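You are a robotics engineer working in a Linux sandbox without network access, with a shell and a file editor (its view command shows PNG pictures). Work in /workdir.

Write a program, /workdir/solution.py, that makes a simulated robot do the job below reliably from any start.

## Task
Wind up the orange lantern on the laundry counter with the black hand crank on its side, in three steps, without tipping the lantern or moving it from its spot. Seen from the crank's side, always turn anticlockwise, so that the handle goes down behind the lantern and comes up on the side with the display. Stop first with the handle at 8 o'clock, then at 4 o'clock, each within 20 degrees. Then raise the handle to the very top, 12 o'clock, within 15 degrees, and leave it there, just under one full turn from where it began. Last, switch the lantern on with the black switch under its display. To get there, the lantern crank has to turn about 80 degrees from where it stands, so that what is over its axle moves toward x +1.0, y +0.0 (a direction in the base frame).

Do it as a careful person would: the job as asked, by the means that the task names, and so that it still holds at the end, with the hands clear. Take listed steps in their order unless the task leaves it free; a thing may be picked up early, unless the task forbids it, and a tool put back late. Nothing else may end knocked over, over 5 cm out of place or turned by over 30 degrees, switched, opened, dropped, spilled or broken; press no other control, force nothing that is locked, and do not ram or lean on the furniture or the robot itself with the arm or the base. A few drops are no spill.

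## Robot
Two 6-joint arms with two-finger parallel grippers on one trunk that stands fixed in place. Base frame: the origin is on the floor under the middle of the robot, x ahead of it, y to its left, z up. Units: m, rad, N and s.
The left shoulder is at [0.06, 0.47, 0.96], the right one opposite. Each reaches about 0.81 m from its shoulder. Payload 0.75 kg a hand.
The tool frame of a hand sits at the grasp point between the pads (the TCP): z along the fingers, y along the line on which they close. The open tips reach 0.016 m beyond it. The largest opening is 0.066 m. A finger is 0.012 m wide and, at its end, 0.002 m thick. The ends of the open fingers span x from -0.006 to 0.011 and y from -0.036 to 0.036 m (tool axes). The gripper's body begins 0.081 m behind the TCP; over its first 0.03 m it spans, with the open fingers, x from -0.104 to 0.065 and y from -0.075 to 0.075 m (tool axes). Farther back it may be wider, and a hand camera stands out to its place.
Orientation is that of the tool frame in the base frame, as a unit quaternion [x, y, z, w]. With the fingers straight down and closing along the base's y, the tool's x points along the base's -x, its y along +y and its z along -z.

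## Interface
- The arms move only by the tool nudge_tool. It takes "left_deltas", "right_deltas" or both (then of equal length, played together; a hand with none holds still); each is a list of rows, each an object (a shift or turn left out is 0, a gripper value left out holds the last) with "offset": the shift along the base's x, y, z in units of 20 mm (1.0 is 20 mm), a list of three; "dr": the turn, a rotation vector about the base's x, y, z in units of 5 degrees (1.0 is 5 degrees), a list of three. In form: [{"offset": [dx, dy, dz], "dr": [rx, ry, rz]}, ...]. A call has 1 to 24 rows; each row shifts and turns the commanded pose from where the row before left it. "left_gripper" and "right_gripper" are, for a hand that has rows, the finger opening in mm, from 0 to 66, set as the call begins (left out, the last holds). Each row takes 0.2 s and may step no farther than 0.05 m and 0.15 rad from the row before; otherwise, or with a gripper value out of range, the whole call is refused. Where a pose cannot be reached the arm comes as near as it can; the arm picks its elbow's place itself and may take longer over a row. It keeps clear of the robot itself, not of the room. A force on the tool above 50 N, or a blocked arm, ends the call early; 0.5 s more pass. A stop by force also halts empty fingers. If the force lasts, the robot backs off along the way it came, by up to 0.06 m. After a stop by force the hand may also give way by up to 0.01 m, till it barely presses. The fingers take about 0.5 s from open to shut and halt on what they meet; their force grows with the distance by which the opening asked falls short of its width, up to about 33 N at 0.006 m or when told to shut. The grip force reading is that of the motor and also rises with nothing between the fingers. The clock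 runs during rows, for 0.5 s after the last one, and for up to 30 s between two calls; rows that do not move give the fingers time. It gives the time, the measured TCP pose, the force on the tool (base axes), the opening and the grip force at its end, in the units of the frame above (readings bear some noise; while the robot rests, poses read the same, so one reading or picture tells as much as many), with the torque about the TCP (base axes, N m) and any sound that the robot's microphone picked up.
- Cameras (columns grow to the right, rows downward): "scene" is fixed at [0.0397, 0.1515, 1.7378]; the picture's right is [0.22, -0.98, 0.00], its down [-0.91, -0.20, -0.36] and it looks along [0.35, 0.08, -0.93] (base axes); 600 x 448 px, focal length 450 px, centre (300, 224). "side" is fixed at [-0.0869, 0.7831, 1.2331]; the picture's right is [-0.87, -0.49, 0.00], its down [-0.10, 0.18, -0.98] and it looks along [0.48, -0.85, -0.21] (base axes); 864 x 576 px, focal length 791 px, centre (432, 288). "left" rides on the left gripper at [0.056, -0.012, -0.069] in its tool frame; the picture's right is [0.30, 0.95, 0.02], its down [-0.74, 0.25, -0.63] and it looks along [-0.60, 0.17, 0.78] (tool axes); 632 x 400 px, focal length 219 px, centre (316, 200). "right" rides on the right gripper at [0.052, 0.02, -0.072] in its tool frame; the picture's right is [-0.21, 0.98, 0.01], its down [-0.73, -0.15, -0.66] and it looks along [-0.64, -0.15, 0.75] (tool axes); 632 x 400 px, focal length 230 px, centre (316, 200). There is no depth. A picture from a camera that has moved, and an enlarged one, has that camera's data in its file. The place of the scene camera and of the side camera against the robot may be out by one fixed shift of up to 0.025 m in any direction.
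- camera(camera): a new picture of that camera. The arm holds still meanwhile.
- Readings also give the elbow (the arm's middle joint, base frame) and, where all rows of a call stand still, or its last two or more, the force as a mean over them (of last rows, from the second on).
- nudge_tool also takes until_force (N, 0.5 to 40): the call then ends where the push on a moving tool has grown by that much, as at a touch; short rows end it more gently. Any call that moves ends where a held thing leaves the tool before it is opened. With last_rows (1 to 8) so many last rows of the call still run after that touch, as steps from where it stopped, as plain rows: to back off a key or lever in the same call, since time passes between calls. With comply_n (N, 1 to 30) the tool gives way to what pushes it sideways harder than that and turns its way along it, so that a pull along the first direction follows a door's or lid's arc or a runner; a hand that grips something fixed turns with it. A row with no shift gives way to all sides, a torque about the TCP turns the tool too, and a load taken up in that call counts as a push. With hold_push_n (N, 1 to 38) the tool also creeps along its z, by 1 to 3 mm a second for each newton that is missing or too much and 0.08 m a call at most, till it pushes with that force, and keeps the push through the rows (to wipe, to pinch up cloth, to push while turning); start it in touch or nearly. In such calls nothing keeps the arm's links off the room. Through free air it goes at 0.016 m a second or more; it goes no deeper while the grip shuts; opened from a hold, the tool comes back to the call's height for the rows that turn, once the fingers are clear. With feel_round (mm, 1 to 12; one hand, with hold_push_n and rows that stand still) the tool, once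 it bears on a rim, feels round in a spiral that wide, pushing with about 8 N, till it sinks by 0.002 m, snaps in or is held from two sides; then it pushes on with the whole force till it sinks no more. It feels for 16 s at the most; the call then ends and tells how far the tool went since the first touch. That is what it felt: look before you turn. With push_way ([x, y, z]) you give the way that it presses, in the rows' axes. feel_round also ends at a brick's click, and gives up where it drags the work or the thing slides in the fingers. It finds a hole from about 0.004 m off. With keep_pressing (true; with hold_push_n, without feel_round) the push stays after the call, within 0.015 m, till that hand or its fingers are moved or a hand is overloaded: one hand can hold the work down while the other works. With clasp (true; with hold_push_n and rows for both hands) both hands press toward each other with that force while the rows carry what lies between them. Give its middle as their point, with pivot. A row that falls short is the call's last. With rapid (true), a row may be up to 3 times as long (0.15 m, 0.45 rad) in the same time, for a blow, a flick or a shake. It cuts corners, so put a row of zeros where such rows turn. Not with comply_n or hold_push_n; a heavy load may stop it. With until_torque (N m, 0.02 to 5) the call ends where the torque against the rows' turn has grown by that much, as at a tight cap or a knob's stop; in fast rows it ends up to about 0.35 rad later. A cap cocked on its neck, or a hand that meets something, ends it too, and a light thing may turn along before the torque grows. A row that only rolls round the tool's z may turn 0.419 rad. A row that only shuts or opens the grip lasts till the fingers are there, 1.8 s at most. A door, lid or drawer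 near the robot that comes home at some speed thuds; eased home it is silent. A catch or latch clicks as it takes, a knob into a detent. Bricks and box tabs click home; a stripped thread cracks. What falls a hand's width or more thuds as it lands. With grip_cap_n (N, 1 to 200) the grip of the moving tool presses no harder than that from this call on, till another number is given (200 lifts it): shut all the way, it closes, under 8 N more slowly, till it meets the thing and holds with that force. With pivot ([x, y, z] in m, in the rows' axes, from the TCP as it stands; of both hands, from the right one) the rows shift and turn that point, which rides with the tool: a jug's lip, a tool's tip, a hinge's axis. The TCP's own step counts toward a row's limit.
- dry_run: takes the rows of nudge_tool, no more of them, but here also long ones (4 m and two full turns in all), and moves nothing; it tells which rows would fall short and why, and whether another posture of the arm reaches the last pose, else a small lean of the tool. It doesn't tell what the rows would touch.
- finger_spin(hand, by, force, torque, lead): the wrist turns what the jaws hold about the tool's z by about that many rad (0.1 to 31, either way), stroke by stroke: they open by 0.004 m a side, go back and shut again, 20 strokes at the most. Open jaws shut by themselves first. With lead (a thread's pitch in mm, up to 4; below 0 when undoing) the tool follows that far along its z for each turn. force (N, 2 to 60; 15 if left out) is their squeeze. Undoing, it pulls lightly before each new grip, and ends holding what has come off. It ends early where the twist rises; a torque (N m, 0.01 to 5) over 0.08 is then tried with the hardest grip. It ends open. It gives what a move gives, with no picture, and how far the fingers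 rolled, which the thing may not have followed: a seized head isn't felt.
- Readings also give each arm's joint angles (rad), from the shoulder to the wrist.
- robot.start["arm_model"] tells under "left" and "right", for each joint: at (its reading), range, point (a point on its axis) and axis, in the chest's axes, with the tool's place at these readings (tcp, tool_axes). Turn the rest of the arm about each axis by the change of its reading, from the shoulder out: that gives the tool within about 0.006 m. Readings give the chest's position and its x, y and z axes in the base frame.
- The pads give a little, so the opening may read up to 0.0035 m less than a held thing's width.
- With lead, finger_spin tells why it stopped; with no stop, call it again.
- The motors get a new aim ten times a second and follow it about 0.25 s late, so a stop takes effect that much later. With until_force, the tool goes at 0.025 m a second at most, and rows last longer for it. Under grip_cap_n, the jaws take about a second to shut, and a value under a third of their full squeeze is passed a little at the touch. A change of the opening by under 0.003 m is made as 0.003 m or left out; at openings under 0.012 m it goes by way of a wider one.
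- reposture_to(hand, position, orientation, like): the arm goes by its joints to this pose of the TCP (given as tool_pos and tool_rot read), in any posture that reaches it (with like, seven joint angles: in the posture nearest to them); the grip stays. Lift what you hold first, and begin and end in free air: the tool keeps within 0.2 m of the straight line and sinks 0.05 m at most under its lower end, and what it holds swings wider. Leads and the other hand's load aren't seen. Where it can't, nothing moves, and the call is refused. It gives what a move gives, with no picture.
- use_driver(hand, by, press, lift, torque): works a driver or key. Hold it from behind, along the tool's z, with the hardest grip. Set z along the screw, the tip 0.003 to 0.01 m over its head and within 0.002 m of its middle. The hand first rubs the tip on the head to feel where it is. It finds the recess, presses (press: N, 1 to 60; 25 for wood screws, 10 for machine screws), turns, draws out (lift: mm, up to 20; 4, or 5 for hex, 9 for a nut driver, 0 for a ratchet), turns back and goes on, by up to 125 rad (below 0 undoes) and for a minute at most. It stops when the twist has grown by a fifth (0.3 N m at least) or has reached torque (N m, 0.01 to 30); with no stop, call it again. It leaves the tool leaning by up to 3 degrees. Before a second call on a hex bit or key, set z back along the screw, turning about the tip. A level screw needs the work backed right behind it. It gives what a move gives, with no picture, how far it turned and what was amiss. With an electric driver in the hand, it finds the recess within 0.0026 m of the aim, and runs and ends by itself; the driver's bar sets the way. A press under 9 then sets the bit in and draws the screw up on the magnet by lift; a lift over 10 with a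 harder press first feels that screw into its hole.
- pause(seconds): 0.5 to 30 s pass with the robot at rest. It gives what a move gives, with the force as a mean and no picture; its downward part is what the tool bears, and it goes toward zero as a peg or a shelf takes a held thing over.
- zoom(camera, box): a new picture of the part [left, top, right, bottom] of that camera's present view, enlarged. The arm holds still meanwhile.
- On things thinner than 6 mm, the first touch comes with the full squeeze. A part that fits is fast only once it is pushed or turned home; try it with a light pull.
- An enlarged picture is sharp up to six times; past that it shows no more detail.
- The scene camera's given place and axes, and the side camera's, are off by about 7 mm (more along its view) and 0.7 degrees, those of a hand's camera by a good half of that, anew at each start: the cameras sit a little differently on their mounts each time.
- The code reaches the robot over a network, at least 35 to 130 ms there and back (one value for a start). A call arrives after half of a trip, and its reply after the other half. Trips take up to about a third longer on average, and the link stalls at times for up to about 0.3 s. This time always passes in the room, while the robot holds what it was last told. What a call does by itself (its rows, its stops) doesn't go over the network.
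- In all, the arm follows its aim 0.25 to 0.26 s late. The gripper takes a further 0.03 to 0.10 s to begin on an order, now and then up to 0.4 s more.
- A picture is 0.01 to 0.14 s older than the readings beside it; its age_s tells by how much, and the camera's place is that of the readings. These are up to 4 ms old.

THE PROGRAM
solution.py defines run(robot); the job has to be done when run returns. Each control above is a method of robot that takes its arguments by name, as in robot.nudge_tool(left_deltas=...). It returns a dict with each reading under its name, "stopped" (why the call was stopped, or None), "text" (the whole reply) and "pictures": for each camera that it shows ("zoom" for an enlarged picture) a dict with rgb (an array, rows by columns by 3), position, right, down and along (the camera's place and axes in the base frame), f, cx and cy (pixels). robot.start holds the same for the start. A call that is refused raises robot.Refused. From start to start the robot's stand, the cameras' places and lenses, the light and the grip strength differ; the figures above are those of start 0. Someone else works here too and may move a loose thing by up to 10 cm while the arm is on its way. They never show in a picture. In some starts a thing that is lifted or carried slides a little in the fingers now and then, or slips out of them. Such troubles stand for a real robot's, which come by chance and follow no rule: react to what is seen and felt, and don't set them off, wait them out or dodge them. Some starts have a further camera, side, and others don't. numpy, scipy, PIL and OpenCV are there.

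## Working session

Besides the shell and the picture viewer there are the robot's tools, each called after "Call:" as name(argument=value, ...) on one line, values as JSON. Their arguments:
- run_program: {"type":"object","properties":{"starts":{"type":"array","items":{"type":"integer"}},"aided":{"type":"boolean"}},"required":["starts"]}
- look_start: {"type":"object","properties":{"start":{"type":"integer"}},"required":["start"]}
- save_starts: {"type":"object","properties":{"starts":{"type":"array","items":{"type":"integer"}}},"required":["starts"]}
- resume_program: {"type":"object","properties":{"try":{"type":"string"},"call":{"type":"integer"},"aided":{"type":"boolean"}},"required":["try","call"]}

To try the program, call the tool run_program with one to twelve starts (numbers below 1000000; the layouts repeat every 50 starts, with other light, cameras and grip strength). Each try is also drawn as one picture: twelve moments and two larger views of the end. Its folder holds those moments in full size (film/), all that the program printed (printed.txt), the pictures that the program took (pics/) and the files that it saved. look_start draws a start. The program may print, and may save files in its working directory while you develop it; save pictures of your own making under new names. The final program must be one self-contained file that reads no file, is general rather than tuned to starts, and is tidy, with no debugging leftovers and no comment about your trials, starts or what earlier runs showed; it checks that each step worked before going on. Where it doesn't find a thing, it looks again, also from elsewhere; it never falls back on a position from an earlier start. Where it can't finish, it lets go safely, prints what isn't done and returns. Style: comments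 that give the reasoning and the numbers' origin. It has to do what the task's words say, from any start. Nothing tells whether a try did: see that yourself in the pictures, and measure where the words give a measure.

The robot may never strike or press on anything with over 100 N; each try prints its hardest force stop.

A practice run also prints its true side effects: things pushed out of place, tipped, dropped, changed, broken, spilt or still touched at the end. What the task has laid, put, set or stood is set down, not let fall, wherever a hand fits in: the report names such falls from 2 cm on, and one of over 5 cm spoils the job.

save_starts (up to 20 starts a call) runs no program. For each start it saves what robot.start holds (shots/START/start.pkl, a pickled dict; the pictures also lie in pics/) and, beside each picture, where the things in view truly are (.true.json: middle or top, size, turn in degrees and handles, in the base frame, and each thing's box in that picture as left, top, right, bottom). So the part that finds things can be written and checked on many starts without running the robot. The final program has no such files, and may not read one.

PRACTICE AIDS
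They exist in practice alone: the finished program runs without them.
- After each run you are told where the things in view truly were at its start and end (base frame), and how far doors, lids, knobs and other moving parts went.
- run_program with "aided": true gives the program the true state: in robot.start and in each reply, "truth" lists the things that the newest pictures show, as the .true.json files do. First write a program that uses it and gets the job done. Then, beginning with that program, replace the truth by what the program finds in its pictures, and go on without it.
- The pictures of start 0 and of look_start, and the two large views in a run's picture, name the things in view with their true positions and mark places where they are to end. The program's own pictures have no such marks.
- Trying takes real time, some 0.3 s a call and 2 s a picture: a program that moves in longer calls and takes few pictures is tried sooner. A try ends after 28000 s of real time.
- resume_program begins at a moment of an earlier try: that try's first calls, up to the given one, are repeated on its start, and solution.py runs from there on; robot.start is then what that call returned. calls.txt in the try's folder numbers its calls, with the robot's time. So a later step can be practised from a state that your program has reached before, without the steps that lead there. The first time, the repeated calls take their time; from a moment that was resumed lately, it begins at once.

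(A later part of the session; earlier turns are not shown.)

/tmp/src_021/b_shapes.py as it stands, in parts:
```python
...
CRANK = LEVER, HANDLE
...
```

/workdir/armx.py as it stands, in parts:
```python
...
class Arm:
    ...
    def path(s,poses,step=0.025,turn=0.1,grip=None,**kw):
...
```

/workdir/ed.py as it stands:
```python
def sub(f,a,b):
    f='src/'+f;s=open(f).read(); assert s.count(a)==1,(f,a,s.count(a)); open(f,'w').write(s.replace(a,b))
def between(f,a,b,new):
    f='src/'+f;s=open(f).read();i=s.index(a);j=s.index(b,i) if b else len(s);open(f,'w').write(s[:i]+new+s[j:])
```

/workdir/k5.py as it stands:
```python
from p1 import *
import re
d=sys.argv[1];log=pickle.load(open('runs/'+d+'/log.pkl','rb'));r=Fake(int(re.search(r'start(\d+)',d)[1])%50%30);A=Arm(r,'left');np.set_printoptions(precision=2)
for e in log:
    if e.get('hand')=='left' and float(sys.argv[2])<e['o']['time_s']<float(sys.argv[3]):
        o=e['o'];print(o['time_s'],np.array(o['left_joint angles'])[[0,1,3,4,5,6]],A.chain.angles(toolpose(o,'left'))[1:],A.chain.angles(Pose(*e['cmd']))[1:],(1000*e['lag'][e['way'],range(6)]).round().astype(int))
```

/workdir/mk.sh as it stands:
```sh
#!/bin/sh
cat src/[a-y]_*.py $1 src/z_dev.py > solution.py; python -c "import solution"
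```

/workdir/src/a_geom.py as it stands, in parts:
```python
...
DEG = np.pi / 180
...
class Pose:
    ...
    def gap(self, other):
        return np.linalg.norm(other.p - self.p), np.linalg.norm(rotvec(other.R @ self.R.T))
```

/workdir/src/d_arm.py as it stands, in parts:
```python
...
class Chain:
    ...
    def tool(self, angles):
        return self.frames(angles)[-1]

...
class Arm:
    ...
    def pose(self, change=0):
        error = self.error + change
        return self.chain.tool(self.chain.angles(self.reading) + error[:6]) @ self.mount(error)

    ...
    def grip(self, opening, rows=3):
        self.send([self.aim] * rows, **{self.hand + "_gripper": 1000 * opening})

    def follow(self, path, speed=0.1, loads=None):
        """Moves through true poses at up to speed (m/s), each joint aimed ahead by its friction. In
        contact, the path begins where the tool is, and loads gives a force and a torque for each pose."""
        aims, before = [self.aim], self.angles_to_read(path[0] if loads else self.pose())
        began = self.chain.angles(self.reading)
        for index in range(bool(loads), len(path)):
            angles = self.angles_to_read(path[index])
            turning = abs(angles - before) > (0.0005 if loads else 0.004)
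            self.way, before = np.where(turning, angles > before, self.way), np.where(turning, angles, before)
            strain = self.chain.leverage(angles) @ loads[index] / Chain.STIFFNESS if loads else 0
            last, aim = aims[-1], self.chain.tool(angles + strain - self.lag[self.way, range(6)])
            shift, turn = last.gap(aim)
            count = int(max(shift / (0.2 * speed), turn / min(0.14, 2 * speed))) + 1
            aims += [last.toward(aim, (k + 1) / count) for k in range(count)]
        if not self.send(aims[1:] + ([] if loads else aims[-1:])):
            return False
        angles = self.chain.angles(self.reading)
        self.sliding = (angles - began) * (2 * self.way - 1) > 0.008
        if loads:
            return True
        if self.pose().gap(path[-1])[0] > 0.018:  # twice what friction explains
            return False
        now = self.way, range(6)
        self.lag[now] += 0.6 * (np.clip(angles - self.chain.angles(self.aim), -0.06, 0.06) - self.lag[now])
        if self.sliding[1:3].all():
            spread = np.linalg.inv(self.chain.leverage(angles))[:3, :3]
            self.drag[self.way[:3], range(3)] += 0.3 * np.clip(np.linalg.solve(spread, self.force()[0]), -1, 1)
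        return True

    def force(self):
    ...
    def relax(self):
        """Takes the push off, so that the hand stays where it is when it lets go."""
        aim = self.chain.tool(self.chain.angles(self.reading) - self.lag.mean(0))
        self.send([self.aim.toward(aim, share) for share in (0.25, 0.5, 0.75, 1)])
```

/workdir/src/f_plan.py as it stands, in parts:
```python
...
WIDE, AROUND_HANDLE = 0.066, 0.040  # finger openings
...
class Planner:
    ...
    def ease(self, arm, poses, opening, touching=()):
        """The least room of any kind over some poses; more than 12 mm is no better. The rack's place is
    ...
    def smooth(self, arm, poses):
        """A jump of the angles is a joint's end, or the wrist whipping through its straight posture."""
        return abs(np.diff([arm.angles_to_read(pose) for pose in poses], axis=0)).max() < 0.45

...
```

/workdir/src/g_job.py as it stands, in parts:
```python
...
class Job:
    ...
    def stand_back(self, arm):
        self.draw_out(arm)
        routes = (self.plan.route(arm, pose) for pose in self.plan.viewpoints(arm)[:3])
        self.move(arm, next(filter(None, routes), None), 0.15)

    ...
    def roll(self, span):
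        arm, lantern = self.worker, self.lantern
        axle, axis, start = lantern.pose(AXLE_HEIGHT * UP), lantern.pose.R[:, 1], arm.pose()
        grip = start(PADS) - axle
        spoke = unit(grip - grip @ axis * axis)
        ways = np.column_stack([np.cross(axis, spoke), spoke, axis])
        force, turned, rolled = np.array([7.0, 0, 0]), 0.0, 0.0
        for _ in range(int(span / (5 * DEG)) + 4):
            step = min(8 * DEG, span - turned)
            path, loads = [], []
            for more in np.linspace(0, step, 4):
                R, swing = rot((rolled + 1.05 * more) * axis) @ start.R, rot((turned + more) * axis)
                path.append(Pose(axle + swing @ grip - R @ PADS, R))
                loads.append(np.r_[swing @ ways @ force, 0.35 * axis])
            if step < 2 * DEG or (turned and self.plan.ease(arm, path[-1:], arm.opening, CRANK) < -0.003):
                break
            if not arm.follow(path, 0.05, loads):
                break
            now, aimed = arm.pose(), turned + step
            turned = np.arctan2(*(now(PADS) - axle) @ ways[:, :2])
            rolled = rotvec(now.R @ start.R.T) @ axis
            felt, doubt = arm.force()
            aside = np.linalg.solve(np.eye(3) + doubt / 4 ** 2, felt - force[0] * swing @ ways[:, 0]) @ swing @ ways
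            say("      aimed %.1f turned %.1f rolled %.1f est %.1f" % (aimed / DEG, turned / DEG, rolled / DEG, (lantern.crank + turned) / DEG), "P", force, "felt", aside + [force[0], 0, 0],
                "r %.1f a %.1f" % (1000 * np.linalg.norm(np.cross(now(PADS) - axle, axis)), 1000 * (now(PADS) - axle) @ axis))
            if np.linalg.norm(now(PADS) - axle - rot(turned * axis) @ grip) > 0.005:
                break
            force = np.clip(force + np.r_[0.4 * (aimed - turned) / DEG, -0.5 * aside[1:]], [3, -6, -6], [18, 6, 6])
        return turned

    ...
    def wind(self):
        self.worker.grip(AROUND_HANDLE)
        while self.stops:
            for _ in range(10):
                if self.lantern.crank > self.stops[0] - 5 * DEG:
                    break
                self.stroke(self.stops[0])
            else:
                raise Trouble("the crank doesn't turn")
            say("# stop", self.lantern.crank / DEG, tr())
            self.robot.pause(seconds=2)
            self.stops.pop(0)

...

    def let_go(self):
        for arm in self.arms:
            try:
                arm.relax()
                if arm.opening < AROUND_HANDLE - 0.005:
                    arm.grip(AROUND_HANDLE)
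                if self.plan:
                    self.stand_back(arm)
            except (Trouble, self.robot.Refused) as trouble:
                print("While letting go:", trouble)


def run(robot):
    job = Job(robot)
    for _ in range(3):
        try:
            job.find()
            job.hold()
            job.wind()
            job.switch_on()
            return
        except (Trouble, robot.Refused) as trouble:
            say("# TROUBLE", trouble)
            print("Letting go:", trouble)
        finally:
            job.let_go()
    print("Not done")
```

```bash
cd /workdir && python k5.py 031_start9 0 400 | head -70; grep -n "" runs/031_start9/trace.txt | sed -n '20,70p' | cut -c1-200
```

```text
5.3 [ 0.91  0.15  1.29 -0.04  1.14  0.08] [ 0.34  1.1   0.04  1.13 -0.08] [ 0.34  1.08  0.04  1.14 -0.08] [-2  3 18  5  5  1]
27.4 [ 0.91  0.15  1.29 -0.04  1.14  0.08] [ 0.35  1.09  0.04  1.14 -0.08] [ 0.34  1.08  0.04  1.14 -0.08] [-2  1 20  3  0 -2]
41.4 [0.57 0.64 1.9  2.77 1.28 1.39] [ 0.84  1.7  -2.77  1.28 -1.39] [ 0.83  1.7  -2.78  1.29 -1.39] [-2  1  2  3  0  6]
44.7 [0.6  0.68 1.72 2.85 1.16 1.35] [ 0.88  1.52 -2.85  1.16 -1.36] [ 0.87  1.51 -2.85  1.16 -1.36] [ 3  4 20  6 -4  3]
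46.6 [0.6  0.69 1.71 2.83 1.16 1.37] [ 0.88  1.52 -2.83  1.15 -1.37] [ 0.88  1.5  -2.83  1.15 -1.37] [ 3  5 17 -1 -2  5]
47.6 [0.6  0.69 1.71 2.83 1.16 1.37] [ 0.88  1.52 -2.83  1.15 -1.37] [ 0.88  1.51 -2.84  1.15 -1.37] [ 1  5 15  1 -1  3]
48.6 [0.59 0.69 1.71 2.84 1.16 1.37] [ 0.88  1.52 -2.84  1.15 -1.37] [ 0.87  1.51 -2.84  1.15 -1.37] [-2  6 13  2  0  3]
50.2 [0.59 0.69 1.71 2.84 1.16 1.37] [ 0.88  1.52 -2.84  1.15 -1.37] [ 0.87  1.51 -2.84  1.15 -1.37] [-2  8 10  2  0  0]
51.4 [0.6  0.66 1.72 2.85 1.04 1.5 ] [ 0.85  1.52 -2.84  1.04 -1.51] [ 0.83  1.53 -2.86  1.03 -1.51] [-2 36  2  5  0  0]
52.7 [0.6  0.62 1.73 2.83 0.93 1.65] [ 0.82  1.53 -2.83  0.93 -1.65] [ 0.8   1.54 -2.84  0.91 -1.65] [-2 36  2  2  0  0]
53.9 [0.6  0.58 1.73 2.81 0.79 1.8 ] [ 0.77  1.53 -2.8   0.79 -1.81] [ 0.77  1.53 -2.81  0.78 -1.81] [-3 36 10  2  0  0]
55.1 [0.59 0.55 1.71 2.73 0.67 1.98] [ 0.75  1.51 -2.73  0.67 -1.99] [ 0.74  1.52 -2.73  0.64 -2.  ] [-3 36 10  2  0  0]
56.3 [0.59 0.54 1.68 2.61 0.56 2.21] [ 0.73  1.49 -2.61  0.56 -2.21] [ 0.73  1.49 -2.6   0.53 -2.23] [-3 36 10  2  0  0]
57.6 [0.58 0.53 1.65 2.41 0.46 2.52] [ 0.73  1.45 -2.41  0.46 -2.52] [ 0.72  1.45 -2.39  0.44 -2.54] [-3 36 10  2  0  0]
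59.1 [0.57 0.54 1.62 2.28 0.43 2.71] [ 0.73  1.43 -2.28  0.43 -2.71] [ 0.75  1.43 -2.26  0.41 -2.73] [-3  8 10  2  0  0]
60.5 [0.57 0.54 1.62 2.27 0.43 2.72] [ 0.73  1.43 -2.28  0.43 -2.72] [ 0.71  1.42 -2.28  0.44 -2.71] [-3  8 10  2  0  0]
61.9 [0.57 0.54 1.62 2.28 0.43 2.71] [ 0.73  1.43 -2.28  0.43 -2.72] [ 0.71  1.42 -2.28  0.44 -2.71] [-3  8 10  2  0  0]
66.8 [0.61 0.57 1.72 2.86 0.64 1.86] [ 0.76  1.52 -2.86  0.63 -1.86] [ 0.76  1.52 -2.86  0.64 -1.86] [-2  8  2  5 -5 -2]
68.7 [0.61 0.57 1.72 2.85 0.64 1.87] [ 0.77  1.52 -2.85  0.64 -1.87] [ 0.76  1.52 -2.85  0.64 -1.88] [ 0  8 -1  2 -5  0]
70.7 [0.61 0.57 1.72 2.84 0.64 1.87] [ 0.77  1.52 -2.84  0.63 -1.88] [ 0.76  1.52 -2.85  0.64 -1.88] [ 1  7 -2  0 -4  3]
71.9 [0.61 0.55 1.69 2.72 0.52 2.11] [ 0.74  1.5  -2.72  0.52 -2.12] [ 0.74  1.49 -2.72  0.5  -2.12] [-3 36 10  0  0  3]
73.1 [0.6  0.53 1.65 2.48 0.39 2.46] [ 0.73  1.45 -2.48  0.39 -2.46] [ 0.72  1.46 -2.47  0.38 -2.47] [-3 36 10  0  0  3]
74.8 [0.58 0.53 1.6  2.07 0.33 2.99] [ 0.73  1.4  -2.08  0.33 -2.99] [ 0.76  1.41 -2.05  0.32 -2.99] [-3  7 10  0  0  3]
76.0 [0.58 0.54 1.59 2.02 0.33 3.02] [ 0.73  1.4  -2.02  0.34 -3.02] [ 0.77  1.35 -1.65  0.34  2.81] [-3  7 10  0 -4  3]
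77.2 [0.58 0.54 1.61 2.12 0.34 2.96] [ 0.73  1.42 -2.12  0.34 -2.96] [ 0.77  1.36 -1.72  0.34  2.89] [-3  7 10  0 -4  3]
78.6 [0.59 0.54 1.66 2.42 0.37 2.61] [ 0.74  1.46 -2.42  0.37 -2.61] [ 0.71  1.41 -2.12  0.34 -2.96] [-3  7 10  0 -4  3]
80.0 [0.59 0.54 1.66 2.43 0.38 2.6 ] [ 0.74  1.46 -2.43  0.38 -2.6 ] [ 0.71  1.41 -2.12  0.34 -2.96] [-3  7 10  0 -4  3]
84.3 [0.57 0.62 1.73 2.68 0.79 1.98] [ 0.82  1.53 -2.68  0.79 -1.99] [ 0.79  1.51 -2.58  0.7  -2.13] [-3  7 -2  4 -4 -3]
86.3 [0.56 0.62 1.73 2.65 0.79 2.  ] [ 0.82  1.53 -2.65  0.79 -2.  ] [ 0.77  1.5  -2.57  0.7  -2.14] [-6 36 10  0  0  3]
87.3 [0.56 0.62 1.72 2.63 0.76 2.02] [ 0.82  1.53 -2.63  0.77 -2.02] [ 0.75  1.48 -2.53  0.67 -2.17] [ -4  47  25 -36  36  37]
88.3 [0.56 0.62 1.71 2.62 0.74 2.02] [ 0.81  1.51 -2.62  0.75 -2.02] [ 0.75  1.47 -2.52  0.65 -2.19] [ -3  55  35 -50  50  51]
89.3 [0.56 0.61 1.71 2.62 0.74 2.03] [ 0.81  1.51 -2.62  0.74 -2.03] [ 0.74  1.47 -2.51  0.65 -2.19] [ -2  58  39 -56  56  56]
90.3 [0.56 0.61 1.71 2.62 0.74 2.03] [ 0.81  1.51 -2.62  0.74 -2.03] [ 0.74  1.47 -2.51  0.64 -2.19] [ -2  59  39 -58  58  59]
91.8 [0.56 0.61 1.7  2.61 0.73 2.04] [ 0.81  1.51 -2.61  0.73 -2.04] [ 0.74  1.47 -2.51  0.64 -2.19] [ -1  60  39 -59  59  59]
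93.3 [0.56 0.6  1.7  2.58 0.67 2.14] [ 0.8   1.5  -2.58  0.67 -2.14] [ 0.75  1.47 -2.44  0.57 -2.33] [ -1  60  39 -59  59  59]
94.5 [0.56 0.58 1.69 2.52 0.61 2.26] [ 0.78  1.49 -2.52  0.61 -2.26] [ 0.75  1.45 -2.35  0.52 -2.48] [ -1  60  39 -59  59  59]
95.7 [0.56 0.57 1.68 2.46 0.56 2.38] [ 0.77  1.48 -2.47  0.56 -2.38] [ 0.75  1.44 -2.25  0.48 -2.64] [ -1  60  39 -59  59  59]
96.8 [0.56 0.57 1.66 2.38 0.52 2.52] [ 0.76  1.47 -2.37  0.52 -2.53] [ 0.76  1.42 -2.13  0.45 -2.81] [ -1  60  39 -59  59  59]
98.0 [0.56 0.56 1.65 2.29 0.48 2.65] [ 0.76  1.46 -2.3   0.48 -2.65] [ 0.76  1.41 -2.01  0.44 -2.98] [ -1  60  39 -59  59  59]
99.4 [0.57 0.56 1.68 2.47 0.49 2.43] [ 0.76  1.48 -2.47  0.49 -2.43] [ 0.72  1.43 -2.25  0.44 -2.7 ] [ -1  60  39 -59  59  59]
101.2 [0.57 0.56 1.68 2.48 0.49 2.42] [ 0.76  1.48 -2.47  0.49 -2.43] [ 0.72  1.43 -2.25  0.44 -2.7 ] [ -1  60  39 -59  59  59]
105.6 [0.59 0.58 1.73 2.74 0.66 2.  ] [ 0.78  1.54 -2.74  0.66 -2.  ] [ 0.75  1.51 -2.63  0.57 -2.16] [  1  21  11 -35  34  35]
107.4 [0.59 0.58 1.72 2.72 0.64 2.01] [ 0.78  1.53 -2.71  0.64 -2.02] [ 0.75  1.48 -2.6   0.54 -2.19] [  0  23  39 -59  59  59]
108.4 [0.59 0.58 1.72 2.71 0.64 2.02] [ 0.78  1.52 -2.71  0.64 -2.02] [ 0.75  1.48 -2.6   0.54 -2.19] [ -2  24  42 -60  60  60]
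109.4 [0.59 0.58 1.72 2.71 0.64 2.03] [ 0.78  1.52 -2.71  0.64 -2.03] [ 0.75  1.48 -2.6   0.54 -2.19] [ -4  25  41 -60  60  60]
110.4 [0.59 0.58 1.72 2.72 0.64 2.02] [ 0.78  1.52 -2.72  0.64 -2.02] [ 0.75  1.48 -2.6   0.54 -2.19] [ -6  27  39 -60  60  60]
111.4 [0.59 0.58 1.72 2.72 0.64 2.02] [ 0.78  1.52 -2.71  0.64 -2.02] [ 0.75  1.48 -2.6   0.54 -2.19] [ -6  29  38 -60  60  60]
113.0 [0.59 0.59 1.71 2.71 0.63 2.02] [ 0.79  1.52 -2.71  0.63 -2.03] [ 0.75  1.48 -2.6   0.54 -2.19] [ -6  31  36 -60  60  60]
114.2 [0.59 0.57 1.71 2.67 0.56 2.12] [ 0.77  1.51 -2.67  0.56 -2.12] [ 0.73  1.47 -2.51  0.46 -2.34] [ -1  60  36 -60  60  60]
115.4 [0.59 0.56 1.7  2.61 0.5  2.23] [ 0.76  1.5  -2.61  0.5  -2.23] [ 0.73  1.46 -2.4   0.41 -2.5 ] [ -1  60  36 -60  60  60]
116.6 [0.59 0.56 1.69 2.54 0.45 2.35] [ 0.75  1.49 -2.53  0.45 -2.35] [ 0.73  1.45 -2.27  0.37 -2.67] [ -1  60  36 -60  60  60]
117.9 [0.59 0.55 1.68 2.46 0.42 2.46] [ 0.75  1.48 -2.47  0.42 -2.46] [ 0.73  1.44 -2.17  0.36 -2.81] [ -1  60  36 -60  60  60]
119.1 [0.59 0.56 1.68 2.49 0.43 2.43] [ 0.75  1.49 -2.49  0.43 -2.44] [ 0.74  1.44 -2.2   0.36 -2.77] [ -1  60  36 -60  60  60]
120.2 [0.59 0.56 1.69 2.5  0.43 2.41] [ 0.75  1.49 -2.5   0.44 -2.41] [ 0.74  1.45 -2.23  0.37 -2.72] [ -1  60  36 -60  60  60]
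121.7 [0.6  0.56 1.7  2.64 0.45 2.22] [ 0.75  1.51 -2.63  0.45 -2.22] [ 0.71  1.46 -2.44  0.38 -2.46] [ -1  60  36 -60  60  60]
123.0 [0.6  0.56 1.7  2.66 0.46 2.19] [ 0.75  1.51 -2.67  0.46 -2.19] [ 0.71  1.46 -2.44  0.38 -2.46] [ -1  60  36 -60  60  60]
130.3 [0.51 0.48 1.85 2.62 0.58 2.12] [ 0.68  1.65 -2.62  0.58 -2.12] [ 0.62  1.62 -2.48  0.49 -2.32] [ -1  60  19 -60  50  60]
143.9 [ 0.9   0.12  1.29 -0.15  1.07  0.09] [ 0.32  1.09  0.15  1.08 -0.09] [ 0.28  1.08  0.04  1.06 -0.06] [ -6  60  36 -60  56  50]
145.3 [ 0.93  0.12  1.27 -0.3   1.04  0.16] [ 0.32  1.07  0.3   1.05 -0.16] [ 0.28  1.06  0.2   1.02 -0.14] [ -6  60  36 -60  56  50]
147.4 [ 0.91  0.12  1.28 -0.14  1.08  0.09] [ 0.32  1.08  0.14  1.08 -0.09] [ 0.31  1.09  0.03  1.06 -0.06] [ -3  31  26 -50  56  50]
157.8 [ 0.93  0.12  1.28 -0.15  1.09  0.09] [ 0.32  1.08  0.15  1.09 -0.1 ] [ 0.31  1.08  0.03  1.07 -0.06] [ -3  31  26 -50  56  50]
159.2 [ 0.96  0.12  1.26 -0.31  1.06  0.17] [ 0.32  1.06  0.31  1.06 -0.17] [ 0.27  1.05  0.2   1.03 -0.15] [ -3  31  26 -50  56  50]
161.2 [ 0.92  0.12  1.28 -0.14  1.08  0.09] [ 0.32  1.08  0.14  1.08 -0.09] [ 0.31  1.08  0.03  1.07 -0.06] [ -3  31  26 -50  56  50]
168.1 [ 0.92  0.12  1.28 -0.14  1.08  0.09] [ 0.32  1.08  0.14  1.08 -0.09] [ 0.31  1.08  0.03  1.07 -0.06] [ -3  31  26 -50  56  50]
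169.7 [ 0.95  0.12  1.25 -0.29  1.05  0.15] [ 0.32  1.06  0.29  1.05 -0.15] [ 0.27  1.05  0.2   1.02 -0.14] [ -3  31  26 -50  56  50]
171.8 [ 0.92  0.12  1.27 -0.14  1.09  0.09] [ 0.32  1.08  0.14  1.09 -0.09] [ 0.31  1.08  0.03  1.07 -0.06] [ -3  31  26 -50  56  50]
20: 41.4 l 43  err [-0.6 -1.2 -4.6] [ 0.4  0.7 -0.3] F [-6  2  7] w 0.04 || crank 40.0 sw -10.0 d[0 0] yaw +0 tilt 0
21:   pic 8 q0.67 n283 [13.7 13.6 -0.5] [ 0.4 -1.2  3.8  1.1] crank 41.0 sup 0.61 77 chi 3 || crank 40.0 sw -10.0 d[0 0] yaw +0 tilt 0
22: 44.7 l 9  err [ 0.4 -0.6  2.1] [-0.2 -0.5  0. ] F [-13  10   3] w 0.04 || crank 40.0 sw -10.0 d[0 0] yaw +0 tilt 0
23:   pic 9 q0.66 n290 [ 0.2 -0.3 -0.4] [ 0.1  0.1 -0.4 -0.3] crank 40.7 sup 0.59 105 chi 1 || crank 40.0 sw -10.0 d[0 0] yaw +0 tilt 0
24: 46.6 l 2  err [-1.4 -2.3  1. ] [-0.1 -0.1 -0.4] F [-13   9   5] w 0.04 || crank 40.0 sw -10.0 d[0 0] yaw +0 tilt 0
25: 47.6 l 2  err [-1.3 -2.2  1. ] [-0.1 -0.2 -0.3] F [-12   8   4] w 0.04 || crank 40.0 sw -10.0 d[0 0] yaw +0 tilt 0
26: 48.6 l 2  err [ 0.5 -0.7  0. ] [-0.2  0.1 -0.1] F [-8  5  4] w 0.04 || crank 40.0 sw -10.0 d[0 0] yaw +0 tilt 0
27: 50.2 l 4 {'left_gripper': 0} err [ 0.5 -0.8  0.1] [-0.2  0.1 -0.1] F [-12   7   7] w 0.0164 || crank 40.3 sw -10.0 d[0 0] yaw +0 tilt 0
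28: 51.4 l 3  err [ 0.7 -0.6  0.1] [-0.4  0.5 -0.3] F [ 3 -5 -1] w 0.0164 || crank 48.1 sw -10.0 d[ 0 -1] yaw -1 tilt 0
29:      aimed 8.0 turned 8.5 rolled 8.9 est 49.2 P [7. 0. 0.] felt [9.  0.1 0.4] r 46.0 a 74.6
30: 52.7 l 3  err [-0.1 -0.8  3.8] [-1.1  0.7 -0.4] F [ 2 -4  0] w 0.0155 || crank 51.0 sw -10.0 d[ 1 -1] yaw -1 tilt 0
31:      aimed 16.5 turned 12.7 rolled 18.0 est 53.3 P [ 6.8 -0.1 -0.2] felt [ 8.9  0.5 -0.2] r 47.5 a 74.4
32: 53.9 l 3  err [-0.1 -0.7  5.2] [-1.1  0.6 -0.1] F [-7  0  4] w 0.0149 || crank 52.5 sw -10.0 d[ 1 -1] yaw -1 tilt 0
33:      aimed 20.7 turned 15.2 rolled 26.9 est 55.9 P [ 8.3 -0.3 -0.1] felt [11.6 -2.1 -0.3] r 47.9 a 74.5
34: 55.1 l 3  err [ 1.1 -0.5  3.4] [-0.8  0.   0. ] F [-4 -3  4] w 0.0149 || crank 57.8 sw -10.0 d[ 1 -1] yaw -1 tilt 0
35:      aimed 23.2 turned 20.2 rolled 35.4 est 60.9 P [10.5  0.7  0. ] felt [12.1 -3.9  2.3] r 47.9 a 74.7
36: 56.3 l 3  err [ 2. -0.  1.] [-0.9  0.2  0.4] F [ 0 -6  3] w 0.0149 || crank 65.8 sw -10.0 d[ 0 -1] yaw -1 tilt 0
37:      aimed 28.2 turned 28.0 rolled 44.0 est 68.7 P [11.7  2.6 -1.1] felt [11.3 -4.8  4.3] r 47.6 a 75.1
38: 57.6 l 3  err [ 1.7  0.3 -0.1] [-0.8  0.5  0.6] F [-3  0  3] w 0.0149 || crank 74.6 sw -10.0 d[0 0] yaw -1 tilt 0
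39:      aimed 36.0 turned 36.6 rolled 53.0 est 77.2 P [11.8  5.  -3.3] felt [12.4 -1.8 -0.6] r 47.0 a 75.5
40: 59.1 l 4  err [ 2.   0.1 -1.4] [-1.1  0.9  0.7] F [-8  2 13] w 0.0149 || crank 80.0 sw -10.0 d[0 0] yaw -1 tilt 0
41:      aimed 40.1 turned 42.2 rolled 57.6 est 82.8 P [11.6  5.9 -3. ] felt [13.9 -4.3  2. ] r 47.2 a 75.3
42: 60.5 l 4  err [ 2.1  0.2 -1.7] [-1.   1.2  0.8] F [-1  0  0] w 0.0146 || crank 80.6 sw -10.0 d[0 0] yaw -1 tilt 0
43: 61.9 l 3 {'left_gripper': 40.0} err [ 2.5  0.3 -1.1] [-1.2  1.1  0.9] F [-3  3  1] w 0.0397 || crank 80.6 sw -10.0 d[0 0] yaw -1 tilt 0
44:   pic 10 q0.66 n274 [-1.2  0.6 -0.4] [ 0.6 -0.3 -0.6 -1.6] crank 81.3 sup 0.55 83 chi 1 || crank 80.6 sw -10.0 d[0 0] yaw -1 tilt 0
45:#   sweep q0.66 crank 81.3 sup 0.55 83 || crank 80.6 sw -10.0 d[0 0] yaw -1 tilt 0
46:STROKE 42/82:19 e11 True
47: 66.8 l 6  err [2.3 1.  1.7] [-0.3 -0.1  0.3] F [ 3 -2  5] w 0.0397 || crank 80.6 sw -10.0 d[0 0] yaw -1 tilt 0
48:   pic 11 q0.59 n217 [ 0.1 -0.  -0.4] [ 0.1  0.1 -0.3  0.1] crank 81.3 sup 0.47 112 chi 0 || crank 80.6 sw -10.0 d[0 0] yaw -1 tilt 0
49: 68.7 l 2  err [1.  0.6 1.5] [-0.  -0.3  0.2] F [0 0 5] w 0.0397 || crank 80.6 sw -10.0 d[0 0] yaw -1 tilt 0
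50: 70.7 l 4 {'left_gripper': 0} err [ 0.1 -0.2  0.2] [ 0.1 -0.1 -0.3] F [-1  1  5] w 0.0158 || crank 80.6 sw -10.0 d[0 0] yaw -1 tilt 0
51: 71.9 l 3  err [0.5 0.3 5.5] [-1.5  0.4  0.3] F [-2  0  3] w 0.0152 || crank 80.6 sw -10.0 d[0 0] yaw -1 tilt 0
52:      aimed 8.0 turned 1.2 rolled 8.8 est 82.5 P [7. 0. 0.] felt [10.5 -1.9 -0.2] r 46.0 a 76.1
53: 73.1 l 3  err [1.4 0.4 1.1] [-1.1  1.   0.7] F [-2 -1  4] w 0.0152 || crank 87.3 sw -10.0 d[0 0] yaw -1 tilt 0
54:      aimed 9.2 turned 7.9 rolled 18.2 est 89.3 P [9.7 1.  0.1] felt [12.3 -1.6  0.3] r 46.5 a 76.2
55: 74.8 l 4  err [1.9 0.6 1.9] [-1.6  1.3  1. ] F [-7  4 12] w 0.0149 || crank 91.9 sw -10.0 d[0 0] yaw +0 tilt 0
56:      aimed 15.9 turned 13.4 rolled 27.9 est 94.8 P [10.2  1.8 -0.1] felt [14.2 -2.8  1.9] r 46.8 a 76.4
57: 76.0 l 3  err [2.2 0.9 3.6] [-0.8 -6.3  0.4] F [-1 -3 11] w 0.0146 || crank 93.4 sw -10.0 d[0 0] yaw +0 tilt 0
58:      aimed 19.4 turned 14.7 rolled 27.9 est 96.0 P [11.2  3.2 -1. ] felt [11.3 -0.5  2.2] r 46.7 a 76.7
59: 77.2 l 3  err [ 0.5  2.6 -2.3] [-2.  -3.9  1.7] F [ 0 -1 12] w 0.0143 || crank 99.8 sw -10.0 d[-2  1] yaw +0 tilt 0
60:      aimed 19.4 turned 22.2 rolled 28.9 est 103.6 P [13.1  3.4 -2.1] felt [12.7 -1.7  0.6] r 46.0 a 78.4
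61: 78.6 l 4  err [ 0.4  3.7 -4.5] [-2.  -9.1  2.3] F [ 13 -12   0] w 0.0139 || crank 102.5 sw -10.0 d[-2  2] yaw +0 tilt 0
62: 80.0 l 3 {'left_gripper': 40.0} err [ 0.3  3.6 -4.1] [-2.2 -9.3  2.3] F [ 8 -6  0] w 0.0397 || crank 102.5 sw -10.0 d[-2  2] yaw +0 tilt 0
63:   pic 12 q0.63 n257 [-2.4  1.8  0.2] [-0.  -0.1  1.  -0.3] crank 103.2 sup 0.50 116 chi 1 || crank 102.5 sw -10.0 d[-2  2] yaw +0 tilt 0
64:#   sweep q0.63 crank 103.2 sup 0.50 116 || crank 102.5 sw -10.0 d[-2  2] yaw +0 tilt 0
65:STROKE 34/78:17 e6 True
66: 84.3 l 7  err [-0.9  1.7 -0.1] [-1.4 -5.1  0.7] F [ 2 -3  6] w 0.0397 || crank 102.5 sw -10.0 d[-2  2] yaw +0 tilt 0
67:   pic 13 q0.64 n186 [-0.5 -0.  -0.2] [ 0.  -0.1 -0.4 -0. ] crank 103.2 sup 0.53 106 chi 0 || crank 102.5 sw -10.0 d[-2  2] yaw +0 tilt 0
68: 86.3 l 3  err [-0.7  4.3 -1. ] [-1.  -5.   0.5] F [-2  0 -6] w 0.0397 || crank 102.5 sw -10.0 d[-2  2] yaw +0 tilt 0
69: 87.3 l 2  err [ 0.2  3.4 -3.7] [-0.1 -4.1  0.4] F [ -1   1 -10] w 0.0397 || crank 102.5 sw -10.0 d[-2  2] yaw +0 tilt 0
70: 88.3 l 2  err [2.6 2.4 2. ] [ 0.3 -4.4  0.6] F [ -2   3 -10] w 0.0397 || crank 102.5 sw -10.0 d[-2  2] yaw +0 tilt 0
```

```bash
cd /workdir && cat > e1.py <<'E'
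from ed import *
sub('g_job.py','''            if step < 2 * DEG or (turned and self.plan.ease(arm, path[-1:], arm.opening, CRANK) < -0.003):
                break
''','''            if step < 2 * DEG or not self.plan.smooth(arm, path):
                break
            if turned and self.plan.ease(arm, path[1:], arm.opening, CRANK) < -0.003:
                break
''')
sub('d_arm.py','''        if self.pose().gap(path[-1])[0] > 0.018:  # twice what friction explains
            return False
        now = self.way, range(6)
''','''        now = self.way, range(6)
        implied = self.chain.tool(angles - self.lag[now])
        shift, turn = implied.gap(self.aim)
        if shift > 0.018 or turn > 4 * DEG:  # twice what friction explains, so the robot has cut the rows short
            self.aim = implied
            return False
''')
sub('g_job.py','self.stops[0] - 5 * DEG','self.stops[0] - 6 * DEG')
between('g_job.py','    def let_go(self):','\n\ndef run(','''    def let_go(self):
        for arm in self.arms:
            for _ in range(3):
                try:
                    arm.relax()
                    if arm.opening < AROUND_HANDLE - 0.005:
                        arm.grip(AROUND_HANDLE)
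                    if self.plan:
                        self.stand_back(arm)
                    break
                except (Trouble, self.robot.Refused) as trouble:
                    print("While letting go:", trouble)
''')
E
python e1.py && ./mk.sh
```

```text
(no output)
```

Call:
run_program(starts=[9,2,5,8,11,14], aided=true)

```text
start 9: the program ran to its end; ended at 329 s after 184 calls; force stops 0; side effects: none; picture: runs/032_start9/film.png
truly, at the start (base frame, m): lantern crank middle [0.525, 0.051, 0.982], turned to 40.0 degrees (shut 0.0, open 360.0); lantern switch middle [0.455, -0.011, 0.921], turned to -10.0 degrees (shut -10.0, open 10.0); wind-up lantern middle [0.504, -0.01, 0.987], turned -89.0 degrees; canvas shoe middle [0.471, -0.35, 0.913], turned -3.0 degrees; hand towel middle [0.557, 0.474, 0.938], its own corners [[0.385, 0.451, 0.82], [0.707, 0.463, 0.809], [0.719, 0.479, 0.841], [0.403, 0.497, 0.821]], 12% lying open; shoe dryer button middle [0.573, -0.388, 0.896], slid to -0.0 (shut 0.0, open 0.003)
truly, at the end (base frame, m): lantern crank middle [0.481, 0.046, 0.99], turned to 350.4 degrees (shut 0.0, open 360.0); lantern switch middle [0.449, -0.022, 0.921], turned to 10.0 degrees (shut -10.0, open 10.0); wind-up lantern middle [0.497, -0.013, 0.987], turned -80.0 degrees; canvas shoe middle [0.471, -0.35, 0.913], turned -3.0 degrees; shoe dryer button middle [0.573, -0.388, 0.896], slid to -0.0 (shut 0.0, open 0.003)
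truly, parts that move: lantern crank turns from 0 (shut) to 360 (open) degrees: 40 at the start, 39.8 to 350.4 on the way, 350.4 at the end; lantern switch turns from -10 (shut) to 10 (open) degrees: -10 at the start, -10 to 10 on the way, 10 at the end; shoe dryer button slides from 0 (shut) to 3 (open) mm: -0 at the start, -0 to -0 on the way, -0 at the end; sewing drawer slides from 0 (shut) to 390 (open) mm: 0 at the start, 0 to 0 on the way, 0 at the end
{'tilt': 1, 'back': 0.2, 'top': 350.4, 'shift': 11, 'yaw': 13.0, 't': 328.5} || crank 350.4 sw 10.0 d[-7 -3] yaw +9 tilt 0 [] ['pressed 0 [-52.8  -1.7  60.4] ']

start 2: the program ran to its end; ended at 214 s after 121 calls; force stops 0; side effects: none; picture: runs/032_start2/film.png
truly, at the start (base frame, m): lantern crank middle [0.412, 0.158, 0.981], turned to 40.0 degrees (shut 0.0, open 360.0); lantern switch middle [0.418, 0.064, 0.919], turned to -10.0 degrees (shut -10.0, open 10.0); wind-up lantern middle [0.447, 0.104, 0.986], turned -37.0 degrees; canvas shoe middle [0.469, -0.239, 0.912], turned 3.0 degrees; shoe dryer button middle [0.575, -0.266, 0.895], slid to -0.0 (shut 0.0, open 0.003)
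truly, at the end (base frame, m): lantern crank middle [0.396, 0.136, 0.989], turned to 354.0 degrees (shut 0.0, open 360.0); lantern switch middle [0.418, 0.063, 0.92], turned to 10.0 degrees (shut -10.0, open 10.0); wind-up lantern middle [0.447, 0.103, 0.986], turned -36.0 degrees; canvas shoe middle [0.469, -0.239, 0.912], turned 3.0 degrees; shoe dryer button middle [0.575, -0.266, 0.895], slid to -0.0 (shut 0.0, open 0.003); tea towel middle [0.61, 0.521, 1.188], its own corners [[0.467, 0.502, 1.085], [0.741, 0.519, 1.094], [0.746, 0.55, 1.087], [0.476, 0.523, 1.096]], 12% lying open
truly, parts that move: lantern crank turns from 0 (shut) to 360 (open) degrees: 40 at the start, 40 to 354 on the way, 354 at the end; lantern switch turns from -10 (shut) to 10 (open) degrees: -10 at the start, -10 to 10 on the way, 10 at the end; shoe dryer button slides from 0 (shut) to 3 (open) mm: -0 at the start, -0 to -0 on the way, -0 at the end; sewing drawer slides from 0 (shut) to 390 (open) mm: 0 at the start, 0 to 0 on the way, 0 at the end
{'tilt': 0, 'back': 0.6, 'top': 354.0, 'shift': 1, 'yaw': 1.0, 't': 213.8} || crank 354.0 sw 10.0 d[ 0 -1] yaw +1 tilt 0 [] ['pressed 0 [-53.7   0.5  59.4] ']

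start 5: the program ran to its end; ended at 258 s after 137 calls; force stops 0; side effects: none; picture: runs/032_start5/film.png
truly, at the start (base frame, m): lantern crank middle [0.425, 0.105, 0.993], turned to 40.0 degrees (shut 0.0, open 360.0); lantern switch middle [0.347, 0.052, 0.932], turned to -10.0 degrees (shut -10.0, open 10.0); wind-up lantern middle [0.396, 0.046, 0.998], turned -96.0 degrees; canvas shoe middle [0.334, -0.285, 0.924], turned -7.0 degrees; shoe dryer button middle [0.433, -0.331, 0.907], slid to -0.0 (shut 0.0, open 0.003); hand towel middle [0.481, 0.53, 0.948], its own corners [[0.308, 0.52, 0.831], [0.63, 0.508, 0.82], [0.643, 0.523, 0.852], [0.329, 0.565, 0.832]], 12% lying open; tea towel middle [0.61, 0.437, 1.201], its own corners [[0.466, 0.444, 1.098], [0.738, 0.411, 1.107], [0.749, 0.44, 1.099], [0.478, 0.463, 1.109]], 12% lying open; shoe dryer middle [0.607, -0.233, 0.957], turned -94.0 degrees
truly, at the end (base frame, m): lantern crank middle [0.401, 0.107, 1.001], turned to 355.9 degrees (shut 0.0, open 360.0); lantern switch middle [0.348, 0.051, 0.932], turned to 10.0 degrees (shut -10.0, open 10.0); wind-up lantern middle [0.397, 0.046, 0.998], turned -96.0 degrees; canvas shoe middle [0.334, -0.285, 0.924], turned -7.0 degrees; tea towel middle [0.61, 0.437, 1.201], its own corners [[0.466, 0.444, 1.098], [0.738, 0.411, 1.107], [0.749, 0.44, 1.099], [0.478, 0.463, 1.109]], 12% lying open; hand towel middle [0.481, 0.53, 0.948], its own corners [[0.308, 0.52, 0.831], [0.63, 0.508, 0.82], [0.643, 0.523, 0.852], [0.329, 0.565, 0.832]], 12% lying open; shoe dryer middle [0.607, -0.233, 0.957], turned -94.0 degrees
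truly, parts that move: lantern crank turns from 0 (shut) to 360 (open) degrees: 40 at the start, 40 to 356 on the way, 355.9 at the end; lantern switch turns from -10 (shut) to 10 (open) degrees: -10 at the start, -10 to 10 on the way, 10 at the end; shoe dryer button slides from 0 (shut) to 3 (open) mm: -0 at the start, -0 to -0 on the way, -0 at the end; sewing drawer slides from 0 (shut) to 390 (open) mm: 0 at the start, 0 to 0 on the way, 0 at the end
{'tilt': 0, 'back': 2.4, 'top': 356.0, 'shift': 1, 'yaw': 0, 't': 257.6} || crank 355.9 sw 10.0 d[1 0] yaw +0 tilt 0 [] ['pressed 0 [-53.2  -0.8  57.6] ']

start 8: the program ran to its end; ended at 212 s after 120 calls; force stops 0; side effects: none; picture: runs/032_start8/film.png
truly, at the start (base frame, m): lantern crank middle [0.367, 0.098, 0.987], turned to 40.0 degrees (shut 0.0, open 360.0); lantern switch middle [0.359, 0.005, 0.925], turned to -10.0 degrees (shut -10.0, open 10.0); wind-up lantern middle [0.394, 0.04, 0.992], turned -45.0 degrees; canvas shoe middle [0.354, -0.327, 0.918], turned -3.0 degrees; shoe dryer middle [0.604, -0.266, 0.951], turned -96.0 degrees
truly, at the end (base frame, m): lantern crank middle [0.35, 0.081, 0.995], turned to 358.0 degrees (shut 0.0, open 360.0); lantern switch middle [0.36, 0.004, 0.926], turned to 10.0 degrees (shut -10.0, open 10.0); wind-up lantern middle [0.395, 0.04, 0.992], turned -44.0 degrees; canvas shoe middle [0.354, -0.327, 0.918], turned -3.0 degrees; tea towel middle [0.635, 0.403, 1.194], its own corners [[0.492, 0.416, 1.091], [0.762, 0.372, 1.1], [0.774, 0.4, 1.093], [0.505, 0.434, 1.102]], 12% lying open; shoe dryer middle [0.604, -0.266, 0.951], turned -96.0 degrees; hand towel middle [0.51, 0.502, 0.942], its own corners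 [[0.337, 0.499, 0.824], [0.658, 0.473, 0.814], [0.672, 0.487, 0.846], [0.36, 0.543, 0.825]], 12% lying open
truly, parts that move: lantern crank turns from 0 (shut) to 360 (open) degrees: 40 at the start, 40 to 358 on the way, 358 at the end; lantern switch turns from -10 (shut) to 10 (open) degrees: -10 at the start, -10 to 10 on the way, 10 at the end; shoe dryer button slides from 0 (shut) to 3 (open) mm: -0 at the start, -0 to -0 on the way, -0 at the end; sewing drawer slides from 0 (shut) to 390 (open) mm: 35.3 at the start, 35.3 to 35.3 on the way, 35.3 at the end
{'tilt': 0, 'back': 1.2, 'top': 358.0, 'shift': 1, 'yaw': 1.0, 't': 212.4} || crank 358.0 sw 10.0 d[1 0] yaw +1 tilt 0 [] ['pressed 12 [-52.   -0.1  60.3]']

start 11: the program ran to its end; ended at 193 s after 104 calls; force stops 0; side effects: none; picture: runs/032_start11/film.png
truly, at the start (base frame, m): lantern crank middle [0.435, 0.15, 0.989], turned to 40.0 degrees (shut 0.0, open 360.0); lantern switch middle [0.36, 0.093, 0.928], turned to -10.0 degrees (shut -10.0, open 10.0); wind-up lantern middle [0.41, 0.09, 0.994], turned -93.0 degrees; canvas shoe middle [0.385, -0.242, 0.92], turned -2.0 degrees; shoe dryer button middle [0.487, -0.279, 0.903], slid to -0.0 (shut 0.0, open 0.003); tea towel middle [0.599, 0.501, 1.197], its own corners [[0.455, 0.496, 1.094], [0.729, 0.486, 1.103], [0.737, 0.516, 1.096], [0.466, 0.515, 1.105]], 12% lying open; hand towel middle [0.462, 0.583, 0.944], its own corners [[0.291, 0.558, 0.827], [0.613, 0.573, 0.816], [0.625, 0.589, 0.848], [0.308, 0.604, 0.828]], 12% lying open; shoe dryer middle [0.653, -0.167, 0.953], turned -89.0 degrees
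truly, at the end (base frame, m): lantern crank middle [0.409, 0.151, 0.997], turned to 357.0 degrees (shut 0.0, open 360.0); lantern switch middle [0.359, 0.092, 0.928], turned to 10.0 degrees (shut -10.0, open 10.0); wind-up lantern middle [0.408, 0.09, 0.994], turned -92.0 degrees; canvas shoe middle [0.385, -0.242, 0.92], turned -2.0 degrees; tea towel middle [0.599, 0.501, 1.197], its own corners [[0.455, 0.496, 1.094], [0.729, 0.486, 1.103], [0.737, 0.516, 1.096], [0.466, 0.515, 1.105]], 12% lying open; hand towel middle [0.462, 0.583, 0.944], its own corners [[0.291, 0.558, 0.827], [0.613, 0.573, 0.816], [0.625, 0.589, 0.848], [0.308, 0.604, 0.828]], 12% lying open; shoe dryer middle [0.653, -0.167, 0.953], turned -89.0 degrees
truly, parts that move: lantern crank turns from 0 (shut) to 360 (open) degrees: 40 at the start, 40 to 357 on the way, 357 at the end; lantern switch turns from -10 (shut) to 10 (open) degrees: -10 at the start, -10 to 10 on the way, 10 at the end; shoe dryer button slides from 0 (shut) to 3 (open) mm: -0 at the start, -0 to -0 on the way, -0 at the end; sewing drawer slides from 0 (shut) to 390 (open) mm: 0 at the start, 0 to 0 on the way, 0 at the end
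{'tilt': 0, 'back': 0.1, 'top': 357.0, 'shift': 2, 'yaw': 1.0, 't': 193.2} || crank 357.0 sw 10.0 d[-2  0] yaw +1 tilt 0 [] ['pressed 0 [-53.6  -0.3  59.1] ']

start 14: the program ran to its end; ended at 189 s after 106 calls; force stops 0; side effects: none; picture: runs/032_start14/film.png
truly, at the start (base frame, m): lantern crank middle [0.449, 0.154, 0.98], turned to 40.0 degrees (shut 0.0, open 360.0); lantern switch middle [0.381, 0.09, 0.919], turned to -10.0 degrees (shut -10.0, open 10.0); wind-up lantern middle [0.43, 0.092, 0.985], turned -87.0 degrees; canvas shoe middle [0.385, -0.249, 0.911], turned -5.0 degrees; shoe dryer button middle [0.486, -0.291, 0.894], slid to -0.0 (shut 0.0, open 0.003); shoe dryer middle [0.657, -0.185, 0.944], turned -92.0 degrees; tea towel middle [0.631, 0.484, 1.188], its own corners [[0.487, 0.485, 1.085], [0.759, 0.464, 1.094], [0.769, 0.493, 1.087], [0.498, 0.504, 1.096]], 12% lying open
truly, at the end (base frame, m): lantern crank middle [0.424, 0.153, 0.988], turned to 354.4 degrees (shut 0.0, open 360.0); lantern switch middle [0.381, 0.09, 0.919], turned to 10.0 degrees (shut -10.0, open 10.0); wind-up lantern middle [0.431, 0.092, 0.985], turned -87.0 degrees; canvas shoe middle [0.385, -0.249, 0.911], turned -5.0 degrees; shoe dryer button middle [0.486, -0.291, 0.894], slid to -0.0 (shut 0.0, open 0.003); shoe dryer middle [0.657, -0.185, 0.944], turned -92.0 degrees
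truly, parts that move: lantern crank turns from 0 (shut) to 360 (open) degrees: 40 at the start, 40 to 354.4 on the way, 354.4 at the end; lantern switch turns from -10 (shut) to 10 (open) degrees: -10 at the start, -10 to 10 on the way, 10 at the end; shoe dryer button slides from 0 (shut) to 3 (open) mm: -0 at the start, -0 to -0 on the way, -0 at the end; sewing drawer slides from 0 (shut) to 390 (open) mm: 0 at the start, 0 to 0 on the way, 0 at the end
{'tilt': 0, 'back': 0.9, 'top': 354.4, 'shift': 1, 'yaw': 0, 't': 188.6} || crank 354.4 sw 10.0 d[1 0] yaw +0 tilt 0 [] ['pressed 0 [-53.9  -2.3  57.9] ']
```

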